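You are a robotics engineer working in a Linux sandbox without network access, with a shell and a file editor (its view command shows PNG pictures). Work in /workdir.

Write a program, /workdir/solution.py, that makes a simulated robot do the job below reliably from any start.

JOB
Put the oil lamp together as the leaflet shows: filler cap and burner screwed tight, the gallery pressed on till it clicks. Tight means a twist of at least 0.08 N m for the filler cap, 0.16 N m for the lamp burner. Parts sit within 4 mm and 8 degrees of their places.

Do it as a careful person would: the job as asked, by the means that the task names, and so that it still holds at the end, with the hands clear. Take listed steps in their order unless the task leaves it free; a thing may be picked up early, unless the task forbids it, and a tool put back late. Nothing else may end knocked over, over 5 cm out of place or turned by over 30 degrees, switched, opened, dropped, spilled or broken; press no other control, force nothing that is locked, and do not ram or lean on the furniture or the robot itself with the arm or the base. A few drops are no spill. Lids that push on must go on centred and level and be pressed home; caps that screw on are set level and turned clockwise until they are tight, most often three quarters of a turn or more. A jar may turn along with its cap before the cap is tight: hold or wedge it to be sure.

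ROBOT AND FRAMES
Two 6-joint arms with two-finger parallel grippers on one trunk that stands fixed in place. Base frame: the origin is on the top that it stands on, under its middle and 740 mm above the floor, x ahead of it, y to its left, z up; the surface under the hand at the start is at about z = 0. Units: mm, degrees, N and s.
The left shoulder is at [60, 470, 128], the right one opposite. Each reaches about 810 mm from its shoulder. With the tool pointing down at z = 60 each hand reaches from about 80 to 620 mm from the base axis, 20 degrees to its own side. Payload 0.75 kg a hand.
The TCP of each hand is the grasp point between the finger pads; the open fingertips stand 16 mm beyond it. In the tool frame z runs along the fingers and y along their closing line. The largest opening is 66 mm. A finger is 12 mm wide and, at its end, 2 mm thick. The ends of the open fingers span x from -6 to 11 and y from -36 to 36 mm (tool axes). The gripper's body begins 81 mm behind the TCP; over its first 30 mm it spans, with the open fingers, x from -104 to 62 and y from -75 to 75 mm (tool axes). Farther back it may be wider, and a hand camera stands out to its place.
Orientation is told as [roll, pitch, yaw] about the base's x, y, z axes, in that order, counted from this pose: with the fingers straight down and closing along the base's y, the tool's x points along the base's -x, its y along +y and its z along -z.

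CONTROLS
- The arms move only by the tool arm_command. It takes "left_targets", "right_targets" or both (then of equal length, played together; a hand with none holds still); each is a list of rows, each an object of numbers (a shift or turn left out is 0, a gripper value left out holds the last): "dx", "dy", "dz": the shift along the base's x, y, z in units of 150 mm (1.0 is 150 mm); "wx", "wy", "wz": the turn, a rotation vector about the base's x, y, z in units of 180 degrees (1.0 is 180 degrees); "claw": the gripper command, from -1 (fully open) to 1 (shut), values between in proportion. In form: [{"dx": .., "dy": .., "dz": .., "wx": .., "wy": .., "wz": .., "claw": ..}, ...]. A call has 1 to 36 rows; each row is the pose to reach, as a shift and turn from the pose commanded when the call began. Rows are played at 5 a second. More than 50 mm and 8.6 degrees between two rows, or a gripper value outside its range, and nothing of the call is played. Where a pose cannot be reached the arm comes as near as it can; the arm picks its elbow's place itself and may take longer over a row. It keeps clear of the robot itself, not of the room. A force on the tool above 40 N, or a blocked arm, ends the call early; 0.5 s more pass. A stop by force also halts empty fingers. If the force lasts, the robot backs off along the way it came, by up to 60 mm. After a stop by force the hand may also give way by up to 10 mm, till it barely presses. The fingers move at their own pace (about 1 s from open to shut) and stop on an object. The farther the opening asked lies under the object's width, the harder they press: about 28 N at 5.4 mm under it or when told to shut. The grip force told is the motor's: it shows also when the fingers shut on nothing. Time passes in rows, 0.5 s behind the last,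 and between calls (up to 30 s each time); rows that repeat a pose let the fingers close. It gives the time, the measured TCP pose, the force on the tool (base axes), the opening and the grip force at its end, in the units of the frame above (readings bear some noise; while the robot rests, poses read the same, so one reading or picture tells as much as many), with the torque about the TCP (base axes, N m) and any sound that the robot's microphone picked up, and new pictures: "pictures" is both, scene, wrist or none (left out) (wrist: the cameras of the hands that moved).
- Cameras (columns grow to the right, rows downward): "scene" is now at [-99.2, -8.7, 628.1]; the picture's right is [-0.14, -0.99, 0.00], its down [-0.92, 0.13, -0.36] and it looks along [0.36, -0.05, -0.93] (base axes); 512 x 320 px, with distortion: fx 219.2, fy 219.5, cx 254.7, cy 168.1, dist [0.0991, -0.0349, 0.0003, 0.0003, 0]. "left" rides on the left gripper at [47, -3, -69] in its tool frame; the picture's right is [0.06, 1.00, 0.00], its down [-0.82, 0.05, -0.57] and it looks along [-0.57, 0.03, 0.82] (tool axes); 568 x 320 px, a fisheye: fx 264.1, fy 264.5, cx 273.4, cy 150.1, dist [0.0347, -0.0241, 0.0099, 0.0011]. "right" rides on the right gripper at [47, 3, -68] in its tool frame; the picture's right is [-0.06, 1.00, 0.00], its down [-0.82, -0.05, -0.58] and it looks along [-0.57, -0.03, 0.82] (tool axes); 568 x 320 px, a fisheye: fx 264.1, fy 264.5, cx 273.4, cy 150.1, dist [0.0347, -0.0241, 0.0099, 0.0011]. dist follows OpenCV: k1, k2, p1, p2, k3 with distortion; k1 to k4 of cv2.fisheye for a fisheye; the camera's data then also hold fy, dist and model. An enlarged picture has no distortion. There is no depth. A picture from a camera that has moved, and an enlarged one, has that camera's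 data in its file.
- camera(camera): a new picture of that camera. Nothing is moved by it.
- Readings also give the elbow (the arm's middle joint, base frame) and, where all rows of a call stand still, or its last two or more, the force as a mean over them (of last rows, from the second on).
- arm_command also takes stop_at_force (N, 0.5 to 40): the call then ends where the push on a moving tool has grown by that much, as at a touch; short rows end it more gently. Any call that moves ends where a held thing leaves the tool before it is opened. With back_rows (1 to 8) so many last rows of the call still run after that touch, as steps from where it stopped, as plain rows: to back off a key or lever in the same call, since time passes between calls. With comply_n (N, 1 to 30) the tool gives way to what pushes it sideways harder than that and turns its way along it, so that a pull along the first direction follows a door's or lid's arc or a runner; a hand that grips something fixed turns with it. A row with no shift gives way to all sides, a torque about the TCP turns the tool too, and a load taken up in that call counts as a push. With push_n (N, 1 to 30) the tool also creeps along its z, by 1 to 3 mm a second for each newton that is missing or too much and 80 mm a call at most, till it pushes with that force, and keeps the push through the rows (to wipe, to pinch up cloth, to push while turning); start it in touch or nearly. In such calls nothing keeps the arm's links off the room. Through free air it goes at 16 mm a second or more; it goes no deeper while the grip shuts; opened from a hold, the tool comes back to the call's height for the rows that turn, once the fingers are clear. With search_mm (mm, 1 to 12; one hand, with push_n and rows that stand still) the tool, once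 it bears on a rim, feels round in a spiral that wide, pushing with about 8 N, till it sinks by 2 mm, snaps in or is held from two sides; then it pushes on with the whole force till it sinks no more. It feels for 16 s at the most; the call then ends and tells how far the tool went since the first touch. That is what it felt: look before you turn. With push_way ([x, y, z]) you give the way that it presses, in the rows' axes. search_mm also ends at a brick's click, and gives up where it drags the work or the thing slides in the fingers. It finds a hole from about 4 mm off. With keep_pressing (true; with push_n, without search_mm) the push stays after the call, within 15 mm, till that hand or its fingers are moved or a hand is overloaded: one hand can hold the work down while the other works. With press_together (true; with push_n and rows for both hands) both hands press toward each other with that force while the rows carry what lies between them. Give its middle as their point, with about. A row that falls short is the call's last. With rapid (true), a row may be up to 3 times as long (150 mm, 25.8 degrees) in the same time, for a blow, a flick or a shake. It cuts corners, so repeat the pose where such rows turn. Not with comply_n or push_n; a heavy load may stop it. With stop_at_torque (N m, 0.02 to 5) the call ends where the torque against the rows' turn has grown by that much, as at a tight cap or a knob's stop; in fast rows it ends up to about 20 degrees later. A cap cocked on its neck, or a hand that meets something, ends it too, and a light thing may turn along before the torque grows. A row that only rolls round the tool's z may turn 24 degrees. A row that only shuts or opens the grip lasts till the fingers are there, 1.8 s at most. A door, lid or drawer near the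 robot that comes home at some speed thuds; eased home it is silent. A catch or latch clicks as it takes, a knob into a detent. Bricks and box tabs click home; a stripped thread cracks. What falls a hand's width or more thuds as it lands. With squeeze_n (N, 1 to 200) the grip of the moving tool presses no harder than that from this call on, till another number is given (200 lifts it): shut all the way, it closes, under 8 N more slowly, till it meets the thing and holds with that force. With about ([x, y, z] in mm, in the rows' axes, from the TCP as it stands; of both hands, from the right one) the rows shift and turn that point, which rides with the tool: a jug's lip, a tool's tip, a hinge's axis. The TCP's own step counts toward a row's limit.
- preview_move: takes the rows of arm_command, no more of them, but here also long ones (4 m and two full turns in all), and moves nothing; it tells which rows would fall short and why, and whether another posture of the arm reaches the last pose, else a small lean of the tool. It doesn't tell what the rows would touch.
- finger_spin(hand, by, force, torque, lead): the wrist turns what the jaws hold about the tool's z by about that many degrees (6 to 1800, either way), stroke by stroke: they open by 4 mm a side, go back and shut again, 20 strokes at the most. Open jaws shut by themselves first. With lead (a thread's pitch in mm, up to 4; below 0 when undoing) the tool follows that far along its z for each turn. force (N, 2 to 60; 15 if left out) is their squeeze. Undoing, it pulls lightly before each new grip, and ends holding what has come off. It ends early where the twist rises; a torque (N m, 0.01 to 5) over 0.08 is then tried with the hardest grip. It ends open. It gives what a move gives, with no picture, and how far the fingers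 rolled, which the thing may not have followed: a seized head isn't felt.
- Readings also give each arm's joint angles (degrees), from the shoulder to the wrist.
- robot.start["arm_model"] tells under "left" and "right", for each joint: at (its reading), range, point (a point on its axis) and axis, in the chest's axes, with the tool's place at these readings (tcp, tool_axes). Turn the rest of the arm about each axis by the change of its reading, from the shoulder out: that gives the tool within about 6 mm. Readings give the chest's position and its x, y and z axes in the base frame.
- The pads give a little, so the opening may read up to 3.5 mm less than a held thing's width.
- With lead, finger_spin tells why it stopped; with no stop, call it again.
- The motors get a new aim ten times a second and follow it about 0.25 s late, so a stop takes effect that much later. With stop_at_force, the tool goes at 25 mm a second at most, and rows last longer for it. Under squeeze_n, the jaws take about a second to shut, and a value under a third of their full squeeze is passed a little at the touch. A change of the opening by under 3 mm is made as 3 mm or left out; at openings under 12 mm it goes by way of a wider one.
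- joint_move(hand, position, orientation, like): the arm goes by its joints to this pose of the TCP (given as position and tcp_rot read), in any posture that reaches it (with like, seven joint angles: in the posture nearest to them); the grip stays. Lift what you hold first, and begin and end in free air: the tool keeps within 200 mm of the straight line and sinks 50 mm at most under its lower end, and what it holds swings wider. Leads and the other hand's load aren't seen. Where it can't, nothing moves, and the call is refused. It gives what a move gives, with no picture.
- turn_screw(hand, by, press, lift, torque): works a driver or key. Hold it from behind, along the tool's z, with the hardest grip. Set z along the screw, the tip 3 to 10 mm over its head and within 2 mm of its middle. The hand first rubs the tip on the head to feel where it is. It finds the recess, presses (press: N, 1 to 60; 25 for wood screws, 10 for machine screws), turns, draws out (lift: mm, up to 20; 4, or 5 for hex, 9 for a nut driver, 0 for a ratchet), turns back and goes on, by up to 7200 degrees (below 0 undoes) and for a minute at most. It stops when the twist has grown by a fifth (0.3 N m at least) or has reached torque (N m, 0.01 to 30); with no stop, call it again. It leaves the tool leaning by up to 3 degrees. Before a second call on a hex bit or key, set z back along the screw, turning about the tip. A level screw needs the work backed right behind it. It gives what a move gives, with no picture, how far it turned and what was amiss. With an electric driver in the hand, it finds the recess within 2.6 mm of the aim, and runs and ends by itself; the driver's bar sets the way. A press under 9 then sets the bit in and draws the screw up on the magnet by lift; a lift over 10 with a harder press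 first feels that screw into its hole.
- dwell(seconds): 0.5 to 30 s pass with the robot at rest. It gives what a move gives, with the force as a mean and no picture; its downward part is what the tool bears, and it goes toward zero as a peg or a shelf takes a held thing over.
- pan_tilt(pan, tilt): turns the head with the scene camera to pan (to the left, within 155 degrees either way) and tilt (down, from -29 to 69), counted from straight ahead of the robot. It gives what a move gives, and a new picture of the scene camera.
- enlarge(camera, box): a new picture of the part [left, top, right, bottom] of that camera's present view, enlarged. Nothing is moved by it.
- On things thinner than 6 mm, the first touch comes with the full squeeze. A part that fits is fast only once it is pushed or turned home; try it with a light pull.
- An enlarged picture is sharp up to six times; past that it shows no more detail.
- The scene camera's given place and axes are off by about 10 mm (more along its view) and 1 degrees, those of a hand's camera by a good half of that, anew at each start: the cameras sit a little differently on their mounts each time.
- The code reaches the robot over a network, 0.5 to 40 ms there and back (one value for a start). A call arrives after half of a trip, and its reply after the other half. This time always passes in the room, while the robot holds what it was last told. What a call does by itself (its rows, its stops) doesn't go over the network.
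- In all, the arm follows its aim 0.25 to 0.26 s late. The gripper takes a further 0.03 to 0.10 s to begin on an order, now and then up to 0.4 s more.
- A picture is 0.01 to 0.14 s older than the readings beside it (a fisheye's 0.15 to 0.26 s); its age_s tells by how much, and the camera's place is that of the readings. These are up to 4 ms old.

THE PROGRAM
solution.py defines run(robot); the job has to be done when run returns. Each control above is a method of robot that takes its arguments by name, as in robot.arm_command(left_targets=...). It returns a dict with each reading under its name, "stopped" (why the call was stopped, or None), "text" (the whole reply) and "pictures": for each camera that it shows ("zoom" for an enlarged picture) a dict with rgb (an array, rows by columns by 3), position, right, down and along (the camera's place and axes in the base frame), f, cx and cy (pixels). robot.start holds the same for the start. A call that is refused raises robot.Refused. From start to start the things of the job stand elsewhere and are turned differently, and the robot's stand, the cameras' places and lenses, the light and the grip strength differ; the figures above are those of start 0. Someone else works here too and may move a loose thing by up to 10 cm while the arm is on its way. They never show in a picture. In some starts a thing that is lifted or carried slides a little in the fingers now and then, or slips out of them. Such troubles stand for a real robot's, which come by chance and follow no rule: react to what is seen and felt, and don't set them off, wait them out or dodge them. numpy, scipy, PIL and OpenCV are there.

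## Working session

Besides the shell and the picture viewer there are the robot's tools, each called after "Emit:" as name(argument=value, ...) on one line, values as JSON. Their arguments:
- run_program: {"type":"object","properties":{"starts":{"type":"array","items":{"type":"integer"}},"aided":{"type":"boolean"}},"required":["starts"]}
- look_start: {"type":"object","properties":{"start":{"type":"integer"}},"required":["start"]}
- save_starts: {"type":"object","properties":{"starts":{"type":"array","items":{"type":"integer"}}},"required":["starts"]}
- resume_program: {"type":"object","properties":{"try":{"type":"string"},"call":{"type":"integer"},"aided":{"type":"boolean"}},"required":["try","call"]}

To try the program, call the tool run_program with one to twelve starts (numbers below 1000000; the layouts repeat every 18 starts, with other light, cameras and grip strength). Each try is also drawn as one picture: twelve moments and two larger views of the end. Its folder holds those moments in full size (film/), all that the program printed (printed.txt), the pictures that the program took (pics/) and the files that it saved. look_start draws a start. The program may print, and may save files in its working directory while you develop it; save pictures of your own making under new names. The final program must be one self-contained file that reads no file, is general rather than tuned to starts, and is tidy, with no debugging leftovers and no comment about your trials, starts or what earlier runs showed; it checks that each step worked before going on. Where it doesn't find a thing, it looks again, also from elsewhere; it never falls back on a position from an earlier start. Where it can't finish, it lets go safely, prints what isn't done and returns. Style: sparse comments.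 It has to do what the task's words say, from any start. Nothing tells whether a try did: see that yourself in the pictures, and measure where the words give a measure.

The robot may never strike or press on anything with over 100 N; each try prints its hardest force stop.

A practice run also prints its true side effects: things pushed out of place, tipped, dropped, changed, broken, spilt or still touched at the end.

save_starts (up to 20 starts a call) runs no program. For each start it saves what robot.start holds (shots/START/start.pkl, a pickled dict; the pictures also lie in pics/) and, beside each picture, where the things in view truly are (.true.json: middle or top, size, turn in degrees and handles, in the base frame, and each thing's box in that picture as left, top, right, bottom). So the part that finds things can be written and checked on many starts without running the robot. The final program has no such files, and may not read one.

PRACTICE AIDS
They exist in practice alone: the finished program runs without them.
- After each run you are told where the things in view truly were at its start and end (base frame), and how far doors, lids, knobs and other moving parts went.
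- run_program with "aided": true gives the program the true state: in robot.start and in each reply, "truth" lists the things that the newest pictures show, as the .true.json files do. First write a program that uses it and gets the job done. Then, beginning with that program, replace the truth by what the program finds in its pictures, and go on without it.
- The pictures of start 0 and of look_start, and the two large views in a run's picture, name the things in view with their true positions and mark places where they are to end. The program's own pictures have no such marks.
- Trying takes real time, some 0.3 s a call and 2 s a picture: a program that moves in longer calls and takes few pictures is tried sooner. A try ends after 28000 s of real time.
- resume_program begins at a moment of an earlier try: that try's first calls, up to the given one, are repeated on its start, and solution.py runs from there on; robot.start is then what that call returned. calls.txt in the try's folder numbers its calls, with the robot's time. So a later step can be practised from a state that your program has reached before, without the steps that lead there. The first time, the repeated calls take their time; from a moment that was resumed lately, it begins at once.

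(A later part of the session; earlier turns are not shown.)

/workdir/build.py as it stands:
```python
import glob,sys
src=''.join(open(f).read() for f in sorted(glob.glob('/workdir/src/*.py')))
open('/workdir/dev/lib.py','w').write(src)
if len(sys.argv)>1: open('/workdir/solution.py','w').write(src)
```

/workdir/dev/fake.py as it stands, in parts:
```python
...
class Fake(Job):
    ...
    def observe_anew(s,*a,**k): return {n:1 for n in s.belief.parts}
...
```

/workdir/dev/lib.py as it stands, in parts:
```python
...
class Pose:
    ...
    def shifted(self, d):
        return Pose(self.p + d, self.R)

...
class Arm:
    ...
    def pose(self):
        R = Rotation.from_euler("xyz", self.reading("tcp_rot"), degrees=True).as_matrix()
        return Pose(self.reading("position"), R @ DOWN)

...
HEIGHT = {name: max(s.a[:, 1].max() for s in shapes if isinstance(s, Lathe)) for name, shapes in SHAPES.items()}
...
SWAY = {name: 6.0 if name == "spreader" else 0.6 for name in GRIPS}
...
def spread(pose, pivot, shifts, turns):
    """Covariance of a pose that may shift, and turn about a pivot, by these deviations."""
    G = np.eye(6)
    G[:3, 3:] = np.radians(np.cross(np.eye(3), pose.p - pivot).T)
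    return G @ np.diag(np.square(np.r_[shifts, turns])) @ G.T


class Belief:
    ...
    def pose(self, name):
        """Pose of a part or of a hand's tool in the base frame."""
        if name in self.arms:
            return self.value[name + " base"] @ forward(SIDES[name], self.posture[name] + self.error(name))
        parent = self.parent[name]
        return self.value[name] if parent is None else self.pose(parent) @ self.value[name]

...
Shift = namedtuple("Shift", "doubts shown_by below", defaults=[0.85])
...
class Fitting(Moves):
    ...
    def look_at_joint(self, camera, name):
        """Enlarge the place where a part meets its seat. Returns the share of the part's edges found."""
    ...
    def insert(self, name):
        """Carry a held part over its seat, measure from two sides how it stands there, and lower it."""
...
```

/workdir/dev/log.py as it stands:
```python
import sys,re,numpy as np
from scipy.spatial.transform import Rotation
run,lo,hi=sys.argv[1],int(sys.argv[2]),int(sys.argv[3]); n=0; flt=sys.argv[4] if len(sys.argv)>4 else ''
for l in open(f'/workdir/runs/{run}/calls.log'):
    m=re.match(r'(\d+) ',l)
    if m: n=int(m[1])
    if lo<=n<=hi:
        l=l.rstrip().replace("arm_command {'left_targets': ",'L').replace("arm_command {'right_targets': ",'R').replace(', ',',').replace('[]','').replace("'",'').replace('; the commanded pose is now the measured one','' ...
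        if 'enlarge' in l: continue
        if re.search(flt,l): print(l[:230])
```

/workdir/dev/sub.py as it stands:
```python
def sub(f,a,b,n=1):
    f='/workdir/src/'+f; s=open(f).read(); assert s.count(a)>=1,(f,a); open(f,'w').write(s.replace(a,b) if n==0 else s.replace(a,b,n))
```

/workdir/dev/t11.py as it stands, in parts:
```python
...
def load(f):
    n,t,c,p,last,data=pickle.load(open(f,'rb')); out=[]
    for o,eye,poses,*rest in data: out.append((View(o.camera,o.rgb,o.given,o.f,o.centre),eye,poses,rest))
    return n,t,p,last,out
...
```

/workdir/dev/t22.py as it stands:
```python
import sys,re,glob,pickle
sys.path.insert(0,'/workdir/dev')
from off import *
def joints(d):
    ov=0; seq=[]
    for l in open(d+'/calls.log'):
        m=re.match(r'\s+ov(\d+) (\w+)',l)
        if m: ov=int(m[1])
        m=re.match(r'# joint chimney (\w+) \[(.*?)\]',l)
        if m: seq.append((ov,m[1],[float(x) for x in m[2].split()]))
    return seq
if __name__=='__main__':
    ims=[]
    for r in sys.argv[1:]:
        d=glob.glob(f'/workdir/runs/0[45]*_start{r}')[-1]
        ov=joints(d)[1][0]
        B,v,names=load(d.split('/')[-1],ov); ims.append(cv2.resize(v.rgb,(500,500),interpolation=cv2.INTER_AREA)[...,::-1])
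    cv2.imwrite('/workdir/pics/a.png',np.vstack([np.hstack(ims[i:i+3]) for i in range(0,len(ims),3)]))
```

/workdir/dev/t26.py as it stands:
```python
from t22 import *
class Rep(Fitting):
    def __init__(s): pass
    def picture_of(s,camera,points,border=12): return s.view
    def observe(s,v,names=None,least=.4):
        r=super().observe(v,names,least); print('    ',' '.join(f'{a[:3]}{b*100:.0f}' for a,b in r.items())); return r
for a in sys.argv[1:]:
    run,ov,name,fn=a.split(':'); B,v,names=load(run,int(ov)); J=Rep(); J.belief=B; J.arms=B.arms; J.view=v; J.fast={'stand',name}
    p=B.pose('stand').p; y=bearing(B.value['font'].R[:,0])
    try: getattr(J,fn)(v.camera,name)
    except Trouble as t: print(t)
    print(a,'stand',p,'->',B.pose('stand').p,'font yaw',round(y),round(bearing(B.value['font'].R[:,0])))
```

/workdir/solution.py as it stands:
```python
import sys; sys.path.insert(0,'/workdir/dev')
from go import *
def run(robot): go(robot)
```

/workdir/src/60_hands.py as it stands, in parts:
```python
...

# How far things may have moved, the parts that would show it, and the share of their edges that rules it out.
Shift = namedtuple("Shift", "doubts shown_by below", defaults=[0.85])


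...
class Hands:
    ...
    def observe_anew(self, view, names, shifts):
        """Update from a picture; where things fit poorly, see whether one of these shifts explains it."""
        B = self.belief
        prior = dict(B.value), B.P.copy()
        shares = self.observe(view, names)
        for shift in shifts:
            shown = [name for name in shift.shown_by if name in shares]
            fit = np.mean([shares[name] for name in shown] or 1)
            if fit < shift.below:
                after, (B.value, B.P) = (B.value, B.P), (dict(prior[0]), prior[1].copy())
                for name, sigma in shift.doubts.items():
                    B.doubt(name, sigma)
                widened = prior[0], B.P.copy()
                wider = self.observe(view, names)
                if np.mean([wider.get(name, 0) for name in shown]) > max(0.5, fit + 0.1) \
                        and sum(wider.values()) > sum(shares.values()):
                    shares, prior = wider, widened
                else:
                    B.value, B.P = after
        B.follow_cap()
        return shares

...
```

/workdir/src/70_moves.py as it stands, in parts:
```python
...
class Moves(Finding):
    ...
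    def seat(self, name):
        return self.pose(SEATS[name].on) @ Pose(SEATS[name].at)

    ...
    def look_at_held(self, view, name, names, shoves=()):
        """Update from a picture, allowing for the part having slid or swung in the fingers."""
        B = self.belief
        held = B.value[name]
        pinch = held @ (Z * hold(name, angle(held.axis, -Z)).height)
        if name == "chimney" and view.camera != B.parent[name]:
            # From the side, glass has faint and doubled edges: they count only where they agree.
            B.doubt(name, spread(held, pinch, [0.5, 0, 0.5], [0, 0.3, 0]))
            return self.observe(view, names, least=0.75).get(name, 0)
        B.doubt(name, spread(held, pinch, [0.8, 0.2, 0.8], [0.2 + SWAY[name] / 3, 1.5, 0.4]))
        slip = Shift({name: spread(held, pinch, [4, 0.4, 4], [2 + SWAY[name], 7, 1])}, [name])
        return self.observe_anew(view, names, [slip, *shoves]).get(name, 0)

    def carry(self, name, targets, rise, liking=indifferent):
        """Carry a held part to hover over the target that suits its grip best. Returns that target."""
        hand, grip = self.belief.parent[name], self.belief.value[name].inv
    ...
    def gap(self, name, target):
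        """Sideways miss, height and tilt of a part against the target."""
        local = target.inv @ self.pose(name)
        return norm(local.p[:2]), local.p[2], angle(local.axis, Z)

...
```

```bash
cd /workdir && python3 - <<'E'
import sys; sys.path.insert(0,'dev')
from sub import sub
sub('70_moves.py','''        slip = Shift({name: spread(held, pinch, [4, 0.4, 4], [2 + SWAY[name], 7, 1])}, [name])
        return self.observe_anew(view, names, [slip, *shoves]).get(name, 0)
''','''        slip = Shift({name: spread(held, pinch, [4, 0.4, 4], [2 + SWAY[name], 7, 1])}, [name])
        along = np.r_[held.axis * HEIGHT[name] / 10, 0, 0, 0]
        slide = Shift({name: spread(held, pinch, [2, 0.2, 2], [1, 3, 0.5]) + np.outer(along, along)}, [name], 0.7)
        return self.observe_anew(view, names, [slip, slide, *shoves]).get(name, 0)
''')
E
python3 build.py; cat > dev/t27.py <<'E'
from t26 import Rep
E
sed -i 's/^for a in sys.argv\[1:\]:/for a in sys.argv[1:] if __name__=="__main__" else ():/' dev/t26.py
cat > dev/t27.py <<'E'
from t26 import *
for a in sys.argv[1:]:
    run,ov,name=a.split(':'); B,v,names=load(run,int(ov)); J=Rep(); J.belief=B; J.arms=B.arms; J.view=v; J.fast={'stand'}
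    p=B.pose(name)@(Z*HEIGHT[name]/2); r=J.look_at_joint(v.camera,name)
    print(a,p,'->',B.pose(name)@(Z*HEIGHT[name]/2),r,J.gap(name,J.seat(name)))
E
cd dev && python3 t27.py 051_start199:138:chimney 051_start199:140:chimney 051_start199:143:chimney 051_start199:148:chimney; cd ..; for s in 187 188 189 190 191 192 196 198 200 201 203; do echo $s $(grep -c "joint chimney" runs/051_start$s/calls.log) $(grep -o "right f[0-9]* .*chi[0-9]*\|left f[0-9]* .*chi[0-9]*" runs/051_start$s/calls.log | grep "gal\|spr" | grep -v sha | awk '{printf "%s%s ", substr($1,1,1), substr($NF,4)}' | tail -c 100); done
```

```text
     sta95 fon57 bur59 rin87 wic61 spr89 gal84 chi41
     sta95 fon55 bur59 rin88 wic64 spr91 gal84 chi52
     sta100 fon55 bur62 rin89 wic62 spr91 gal84 chi59
051_start199:138:chimney [184.2  54.4 243. ] -> [183.9  46.5 230. ] 0.5159418300874964 (12.595183963410948, np.float64(45.7753267756631), 2.1636165373416825)
     fon72 bur57 rin87 wic73 spr89 gal86 chi33
     fon72 bur58 rin87 wic73 spr87 gal86 chi42
     fon70 bur59 rin86 wic73 spr88 gal86 chi48
051_start199:140:chimney [181.4  58.7 230.7] -> [181.6  58.1 230.6] 0.3338463513815689 (2.2333883906447505, np.float64(46.722912396193536), 0.1668041697467947)
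     sta100 fon64 bur58 rin90 wic72 spr91 gal84 chi41
     sta100 fon67 bur58 rin90 wic73 spr92 gal84 chi51
     sta89 fon66 bur58 rin90 wic73 spr91 gal84 chi48
051_start199:143:chimney [183.2  57.  240.6] -> [183.6  58.1 237.9] 0.4071567019833149 (5.988568890978349, np.float64(53.91414435191453), 3.4102637370164706)
     fon77 bur69 rin88 wic64 spr83 gal87 chi38
     fon77 bur70 rin88 wic65 spr83 gal87 chi36
     fon72 bur71 rin87 wic65 spr83 gal86 chi55
051_start199:148:chimney [182.1  57.7 217. ] -> [181.7  54.7 200.5] 0.5493394430233204 (4.820524395976499, np.float64(16.33162813708161), 1.8535136397845604)
187 11 r53 r73 r73 r41 r67 l69 r68 r83 l80 r83 r69 l87 r77 r70 l68 r78 r68 l92 r56 r65 r73 r72 r69 r69 l60
188 7 l83 l72 l62 r63 r76 r54 r79 r61 r50 r50 l82 l92 l93 r66 l94 r69 l98 r80 l83 l79 l66
189 7 l50 r68 r71 r79 r73 r63 r71 r69 r69 r56 r56 r79 r70 r87 l57 r81 r75 l63 r79 r84 l86 r74 r79 l46 l47
190 7 l56 l77 l56 r81 r74 r84 r97 r97 l65 r97 l84 r98 l91 r77 r78 r78 r81 r83 r84 l56 l57
191 7 l79 r86 r81 r91 r95 r97 l55 r99 l63 r95 l84 r68 r76 r87 r82 r83 l49 l51
192 7 l71 l77 r70 r77 r88 r88 r91 l72 r93 l80 r82 r81 l91 r69 r58 l64
196 7 l77 l68 l71 l58 l74 r88 r90 r94 l85 r96 l64 r89 l87 r68 r69 l74
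198 7 l77 l79 l81 r59 r80 r72 r90 r92 l87 r91 l83 r91 l97 r64 r61 l64
200 7 l77 l66 l71 l69 l64 r72 r62 r51 r70 l79 r88 r90 l80 r89 l79 r68 r61 l98 r53 r57 l61
201 7 l61 l76 r72 r78 r71 r59 r61 r86 r89 l69 r91 l85 r71 r73 l90 r72 r76 l63
203 7 l64 r85 r84 r65 r94 r95 l66 r95 l64 r95 l94 r75 r72 l72
```

```bash
cd /workdir && cat dev/m2.py && python3 dev/m2.py 500 051_199:138,140,143,148,152,154
```

```text
import sys,cv2,numpy as np,glob
# m2.py width run:ov[,ov|a-b|glob] ...
w=int(sys.argv[1]); ims=[]
for a in sys.argv[2:]:
    run,items=a.split(':'); run=glob.glob(f'/workdir/runs/{run.replace("_","_start")}')[0]
    for it in items.split(','):
        if it[0].isdigit() and '.' not in it:
            lo,_,hi=it.partition('-'); fs=[f'{run}/ov/{i:03d}.jpg' for i in range(int(lo),int(hi or lo)+1)]
        else: fs=sorted(glob.glob(f'{run}/{it}'))
        for f in fs:
            im=cv2.imread(f)
            if im is None: continue
            s=w/max(im.shape[:2]); im=cv2.resize(im,None,fx=s,fy=s,interpolation=cv2.INTER_AREA if s<1 else cv2.INTER_CUBIC); cv2.putText(im,f.split('/')[-1][:-4],(2,im.shape[0]-5),0,.5,(0,255,255)); ims.append(im)
n=max(1,min(len(ims),1500//w)); rows=[]
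for j in range(0,len(ims),n):
    r=ims[j:j+n]; h=max(i.shape[0] for i in r); row=np.zeros((h,n*w,3),np.uint8)
    for k,i in enumerate(r): row[:i.shape[0],k*w:k*w+i.shape[1]]=i
    rows.append(row)
cv2.imwrite('/workdir/pics/a.png',np.vstack(rows))
```

View /workdir/pics/a.png

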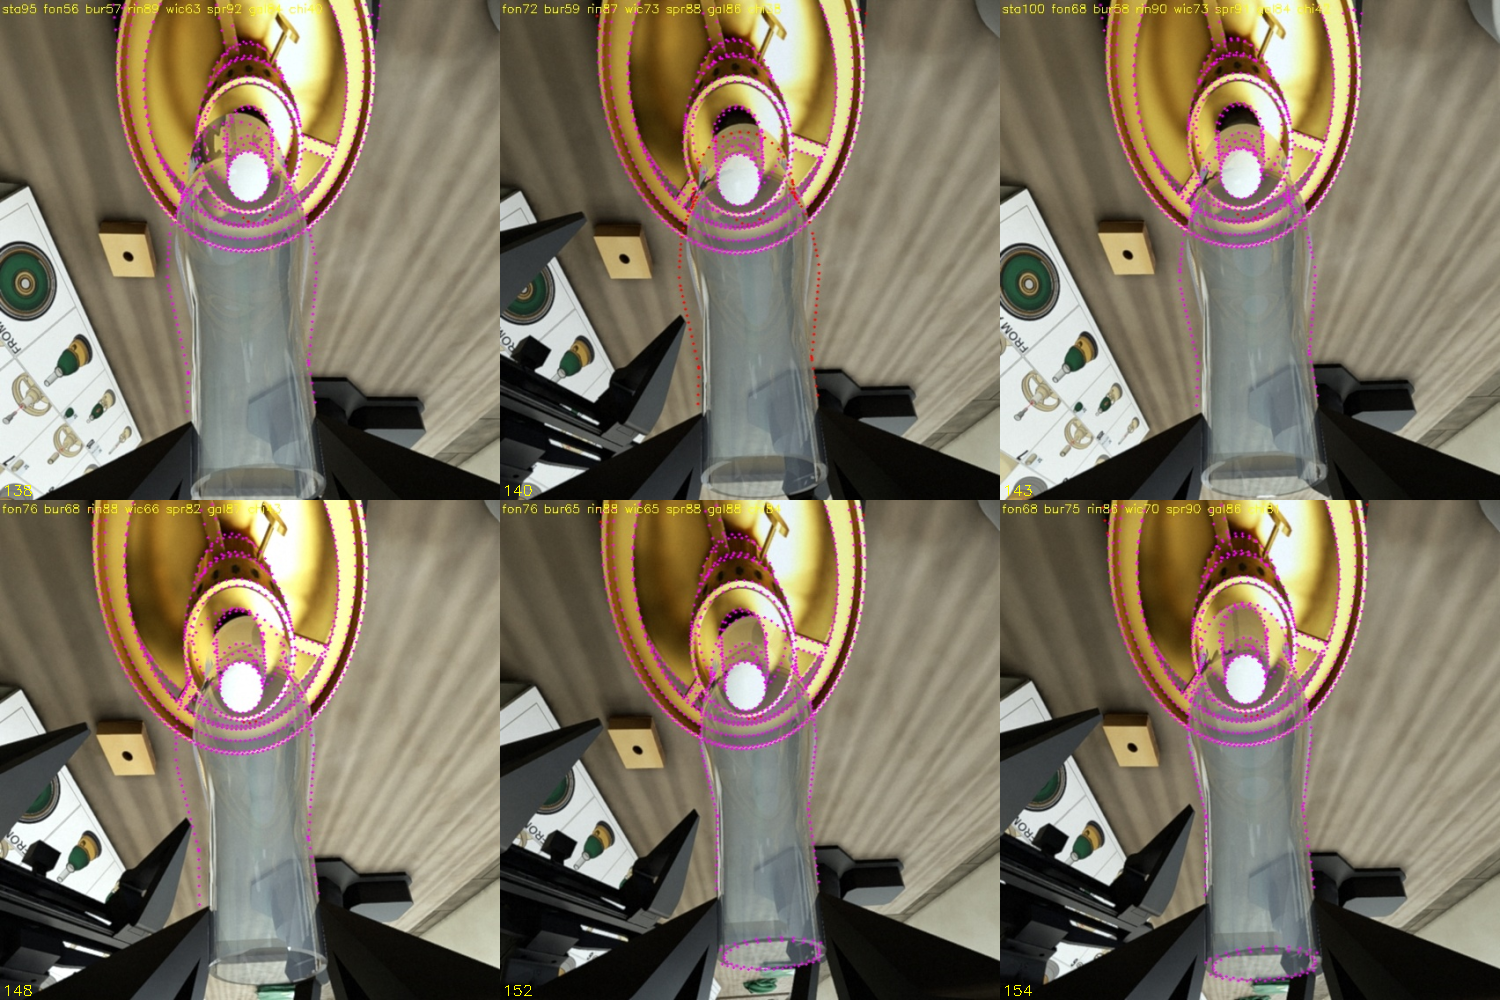

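```bash
cd /workdir && python3 - <<'E'
import sys; sys.path.insert(0,'dev')
from sub import sub
sub('70_moves.py','''        along = np.r_[held.axis * HEIGHT[name] / 10, 0, 0, 0]
        slide = Shift({name: spread(held, pinch, [2, 0.2, 2], [1, 3, 0.5]) + np.outer(along, along)}, [name], 0.7)
        return self.observe_anew(view, names, [slip, slide, *shoves]).get(name, 0)
''','''        slides = [Shift({name: spread(held, pinch, [3, 0.2, 3], [1, 3, 0.5])}, [name], 0.75,
                        {name: held.shifted(-down * held.axis)}) for down in (10, 20) if name == "chimney"]
        return self.observe_anew(view, names, [slip, *slides, *shoves]).get(name, 0)
''')
sub('60_hands.py','''# How far things may have moved, the parts that would show it, and the share of their edges that rules it out.
Shift = namedtuple("Shift", "doubts shown_by below", defaults=[0.85])
''','''# How far things may have moved, the parts that would show it, the share of their edges that rules it out,
# and where they would have gone, if that is known.
Shift = namedtuple("Shift", "doubts shown_by below to", defaults=[0.85, {}])
''')
sub('60_hands.py','''(dict(prior[0]), prior[1].copy())
''','''(prior[0] | shift.to, prior[1].copy())
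''')
sub('60_hands.py','''                widened = prior[0], B.P.copy()
''','''                widened = dict(B.value), B.P.copy()
''')
E
python3 build.py; cd dev && python3 t27.py 051_start199:138:chimney 051_start199:140:chimney 051_start199:143:chimney 051_start199:148:chimney; cd ..; python3 dev/log.py 051_start187 700 900 "chimney|chi[0-9]" | cut -c1-150 | head -50
```

```text
     sta95 fon57 bur59 rin87 wic61 spr89 gal84 chi41
     sta95 fon55 bur59 rin88 wic64 spr91 gal84 chi52
     sta95 fon58 bur55 rin89 wic64 spr92 gal84 chi64
     sta95 fon55 bur61 rin86 wic62 spr89 gal83 chi58
051_start199:138:chimney [184.2  54.4 243. ] -> [185.5  58.4 226.3] 0.6444732262426006 (6.110989217067218, np.float64(42.11910778684057), 3.7565209490525464)
     fon72 bur57 rin87 wic73 spr89 gal86 chi33
     fon72 bur58 rin87 wic73 spr87 gal86 chi42
     fon70 bur58 rin86 wic73 spr88 gal86 chi51
     fon71 bur57 rin87 wic73 spr88 gal86 chi83
051_start199:140:chimney [181.4  58.7 230.7] -> [180.8  61.6 210. ] 0.8330089493490743 (7.227012226585407, np.float64(26.139385470037297), 1.028324150080135)
     sta100 fon64 bur58 rin90 wic72 spr91 gal84 chi41
     sta100 fon67 bur58 rin90 wic73 spr92 gal84 chi51
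     sta100 fon68 bur58 rin89 wic73 spr92 gal84 chi53
     sta100 fon69 bur58 rin90 wic72 spr92 gal84 chi45
051_start199:143:chimney [183.2  57.  240.6] -> [181.6  61.7 226.3] 0.5281542103657735 (10.445119821445852, np.float64(42.28462940253873), 3.9957787687037416)
     fon77 bur69 rin88 wic64 spr83 gal87 chi38
     fon77 bur70 rin88 wic65 spr83 gal87 chi36
     fon74 bur69 rin87 wic65 spr83 gal86 chi71
     fon78 bur68 rin88 wic65 spr83 gal87 chi73
051_start199:148:chimney [182.1  57.7 217. ] -> [179.6  62.2 198.6] 0.7081114743312237 (6.423757284312978, np.float64(14.430029966080966), 1.7909681710097174)
# mount chimney
# grasp chimney right 40
   ov143 right f416 sta92 chi52
   ov144 right f416 sta92 chi51
   ov145 right f334 sta75 chi64
   ov146 right f334 sta75 chi64
   ov147 right f239 fon51 bur62 rin85 wic59 spr90 gal86 chi73
   ov148 right f239 fon53 bur64 rin85 wic59 spr88 gal86 chi73
# joint chimney right [ 3.3 65.9  0.7] truth [368.0,49.0,246.0] t0 [171.0,321.0] est [369.8  51.  250.3]
   ov149 right f238 fon62 bur48 rin86 wic50 spr72 gal82 chi41
   ov150 right f238 fon63 bur48 rin85 wic52 spr70 gal82 chi67
# joint chimney right [ 7.4 37.3  1. ] truth [371.0,55.0,221.0] t2 [145.0,297.0] est [374.2  58.5 221.5]
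   ov151 left f615 bur69 rin79 wic68 spr59 gal88 chi69
# joint chimney left [ 7.2 37.2  1. ] truth [372.0,54.0,221.0] t2 [145.0,298.0] est [374.4  58.5 221.5]
   ov152 right f257 fon52 bur51 rin84 wic44 spr81 gal81 chi68
   ov153 right f257 fon54 bur50 rin84 wic44 spr82 gal82 chi83
# joint chimney right [ 0.9 28.   1.3] truth [369.0,48.0,212.0] t1 [136.0,287.0] est [371.1  50.7 212.3]
   ov154 left f671 bur64 rin78 wic64 spr70 gal89 chi80
# joint chimney left [ 0.9 27.5  1.4] truth [369.0,48.0,212.0] t1 [136.0,288.0] est [371.3  50.6 211.7]
   ov155 right f264 fon68 bur57 rin82 wic39 spr83 gal78 chi83
   ov156 right f264 fon69 bur57 rin81 wic40 spr83 gal78 chi69
# joint chimney right [ 2.5 15.4  0.7] truth [372.0,51.0,199.0] t1 [124.0,274.0] est [373.8  53.3 199.7]
   ov157 left f747 bur70 rin72 wic59 spr86 gal84 chi87
# joint chimney left [ 2.9 14.6  0.7] truth [372.0,51.0,199.0] t1 [124.0,274.0] est [374.4  53.6 198.8]
   ov158 right f256 fon66 bur55 rin82 wic44 spr82 gal81 chi77
   ov159 right f256 fon66 bur58 rin82 wic43 spr82 gal81 chi70
# joint chimney right [ 3.  29.8  0.5] truth [368.0,51.0,214.0] t0 [138.0,289.0] est [370.2  54.3 214.1]
   ov160 left f659 bur60 rin77 wic69 spr70 gal90 chi68
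# joint chimney left [ 2.8 29.8  0.4] truth [368.0,51.0,214.0] t0 [138.0,289.0] est [370.2  54.4 214.1]
   ov161 right f301 fon68 bur60 rin82 wic52 spr89 gal84 chi78
   ov162 right f301 fon67 bur59 rin83 wic51 spr89 gal84 chi68
# joint chimney right [1.3 0.6 0.4] truth [368.0,50.0,184.0] t0 [109.0,259.0] est [370.1  52.6 184.9]
   ov163 left f849 bur71 rin72 wic66 spr89 gal84 chi92
# joint chimney left [1.1 0.2 0.2] truth [368.0,49.0,184.0] t0 [109.0,259.0] est [370.7  52.2 184.5]
   ov164 right f417 fon71 bur53 rin86 wic45 spr90 gal81 chi56
   ov165 right f417 fon68 bur52 rin86 wic45 spr90 gal81 chi65
# mounted chimney truth [368.0,50.0,184.0] t0 [109.0,259.0] est [371.6  52.2 184.3]
   ov173 right f231 sta39 fon83 bur57 rin82 wic75 spr81 gal34 chi73 sha72
   ov174 right f231 sta45 fon85 bur54 rin82 wic73 spr81 gal34 chi72 sha72
   ov175 right f221 sta14 fon22 bur5 rin45 wic71 spr83 gal38 chi69 sha74
   ov176 right f221 sta15 fon22 bur5 rin45 wic84 spr84 gal38 chi69 sha73
   ov181 left f334 fon87 bur64 rin78 wic86 spr72 gal75 chi60 sha87
   ov182 right f228 rin99 chi51 sha68
   ov183 right f228 rin93 chi50 sha68
```

```bash
cd /workdir && python3 build.py final && python3 - <<'E'
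import ast,re,collections
src=open('solution.py').read(); t=ast.parse(src)
names=collections.Counter(re.findall(r'[A-Za-z_]\w*',src))
for n in ast.walk(t):
    if isinstance(n,(ast.FunctionDef,ast.ClassDef)) and names[n.name]<2: print('unused def',n.name)
    if isinstance(n,ast.Assign):
        for g in n.targets:
            for x in ast.walk(g):
                if isinstance(x,ast.Name) and names[x.id]<2: print('unused var',x.id,x.lineno)
                if isinstance(x,ast.Attribute) and names[x.attr]<2: print('unused attr',x.attr,x.lineno)
    if isinstance(n,(ast.Import,ast.ImportFrom)):
        for a in n.names:
            if names[(a.asname or a.name).split('.')[0]]<2: print('unused import',a.name)
    if isinstance(n,ast.FunctionDef):
        body=ast.get_source_segment(src,n); c=collections.Counter(re.findall(r'[A-Za-z_]\w*',body))
        for a in n.args.args:
            if c[a.arg]<2 and a.arg!='self': print('unused arg',n.name,a.arg)
        for x in ast.walk(n):
            if isinstance(x,ast.Name) and isinstance(x.ctx,ast.Store) and c[x.id]<2 and x.id!='_': print('unused local',n.name,x.id)
print(max(map(len,src.split('\n'))),len(src.split('\n')))
E
grep -n "print(\|open(\|#" solution.py | grep -v "# ------" | cut -c1-190; sed -n 1,25p solution.py
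```

```text
unused arg indifferent plan
unused def run
unused def __matmul__
unused attr ptp 1865
129 2555
476:# Where the fingers hold it (height on the part, depth on the tool), its width there, the tool's tilts, its mass.
490:# Degrees by which a part may sit cocked between the pads; the spreader is held by a thin disc.
495:# In the leaflet's order: what it goes on and where; how far above that it is clear of the lamp,
496:# first meets a close fit, and rests at most before it is screwed or pressed home; its play there.
1298:# How far things may have moved, the parts that would show it, the share of their edges that rules it out,
1299:# and where they would have gone, if that is known.
1562:# Where a hand goes to search: first behind the mast and under the arms, where the head cannot see.
1566:# The search's score for a part that is really there; glass and bright steel show few edges.
2026:            # From the side, glass has faint and doubled edges: they count only where they agree.
2126:                        # From the side, these look much the same either way up.
2256:            # It has caught on a rim: aim a little the other way, and after that round about.
2339:        print(f"The {name} bore a twist of {most:.2f} N m.")
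2501:                print(f"The {hand} hand could not draw back: {trouble}.")
2510:                print(f"Trying again: {trouble}.")
2522:        print(f"The {name} is on.")
2532:                    print(f"The {name} could not be put aside: {trouble}.")
2544:            print(f"Giving up: {trouble}.")
2546:            print(f"Not put on: {', '.join(left)}." if left else "The lamp is put together.")
2550:                print(f"The hands could not be taken away: {trouble}.")
from collections import namedtuple
from itertools import islice, product

import cv2
import numpy as np
from scipy.spatial.transform import Rotation

X, Y, Z = np.eye(3)
DOWN = np.diag([-1.0, 1.0, -1.0])


def norm(v):
    return float(np.linalg.norm(v))


def unit(v):
    v = np.asarray(v, float)
    return v / np.maximum(np.linalg.norm(v, axis=-1, keepdims=True), 1e-9)


def wrap(a):
    return (np.asarray(a) + 180.0) % 360.0 - 180.0


def rot(v):
```

```bash
cd /workdir && awk 'length>122 {print FILENAME": "FNR": "length}' src/*.py; cp solution.py keep/sol_052.py; python3 -c "import solution" && echo ok
```

```text
src/55_search.py: 18: 124
src/55_search.py: 100: 129
src/60_hands.py: 231: 123
src/70_moves.py: 111: 123
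src/70_moves.py: 204: 125
ok
```

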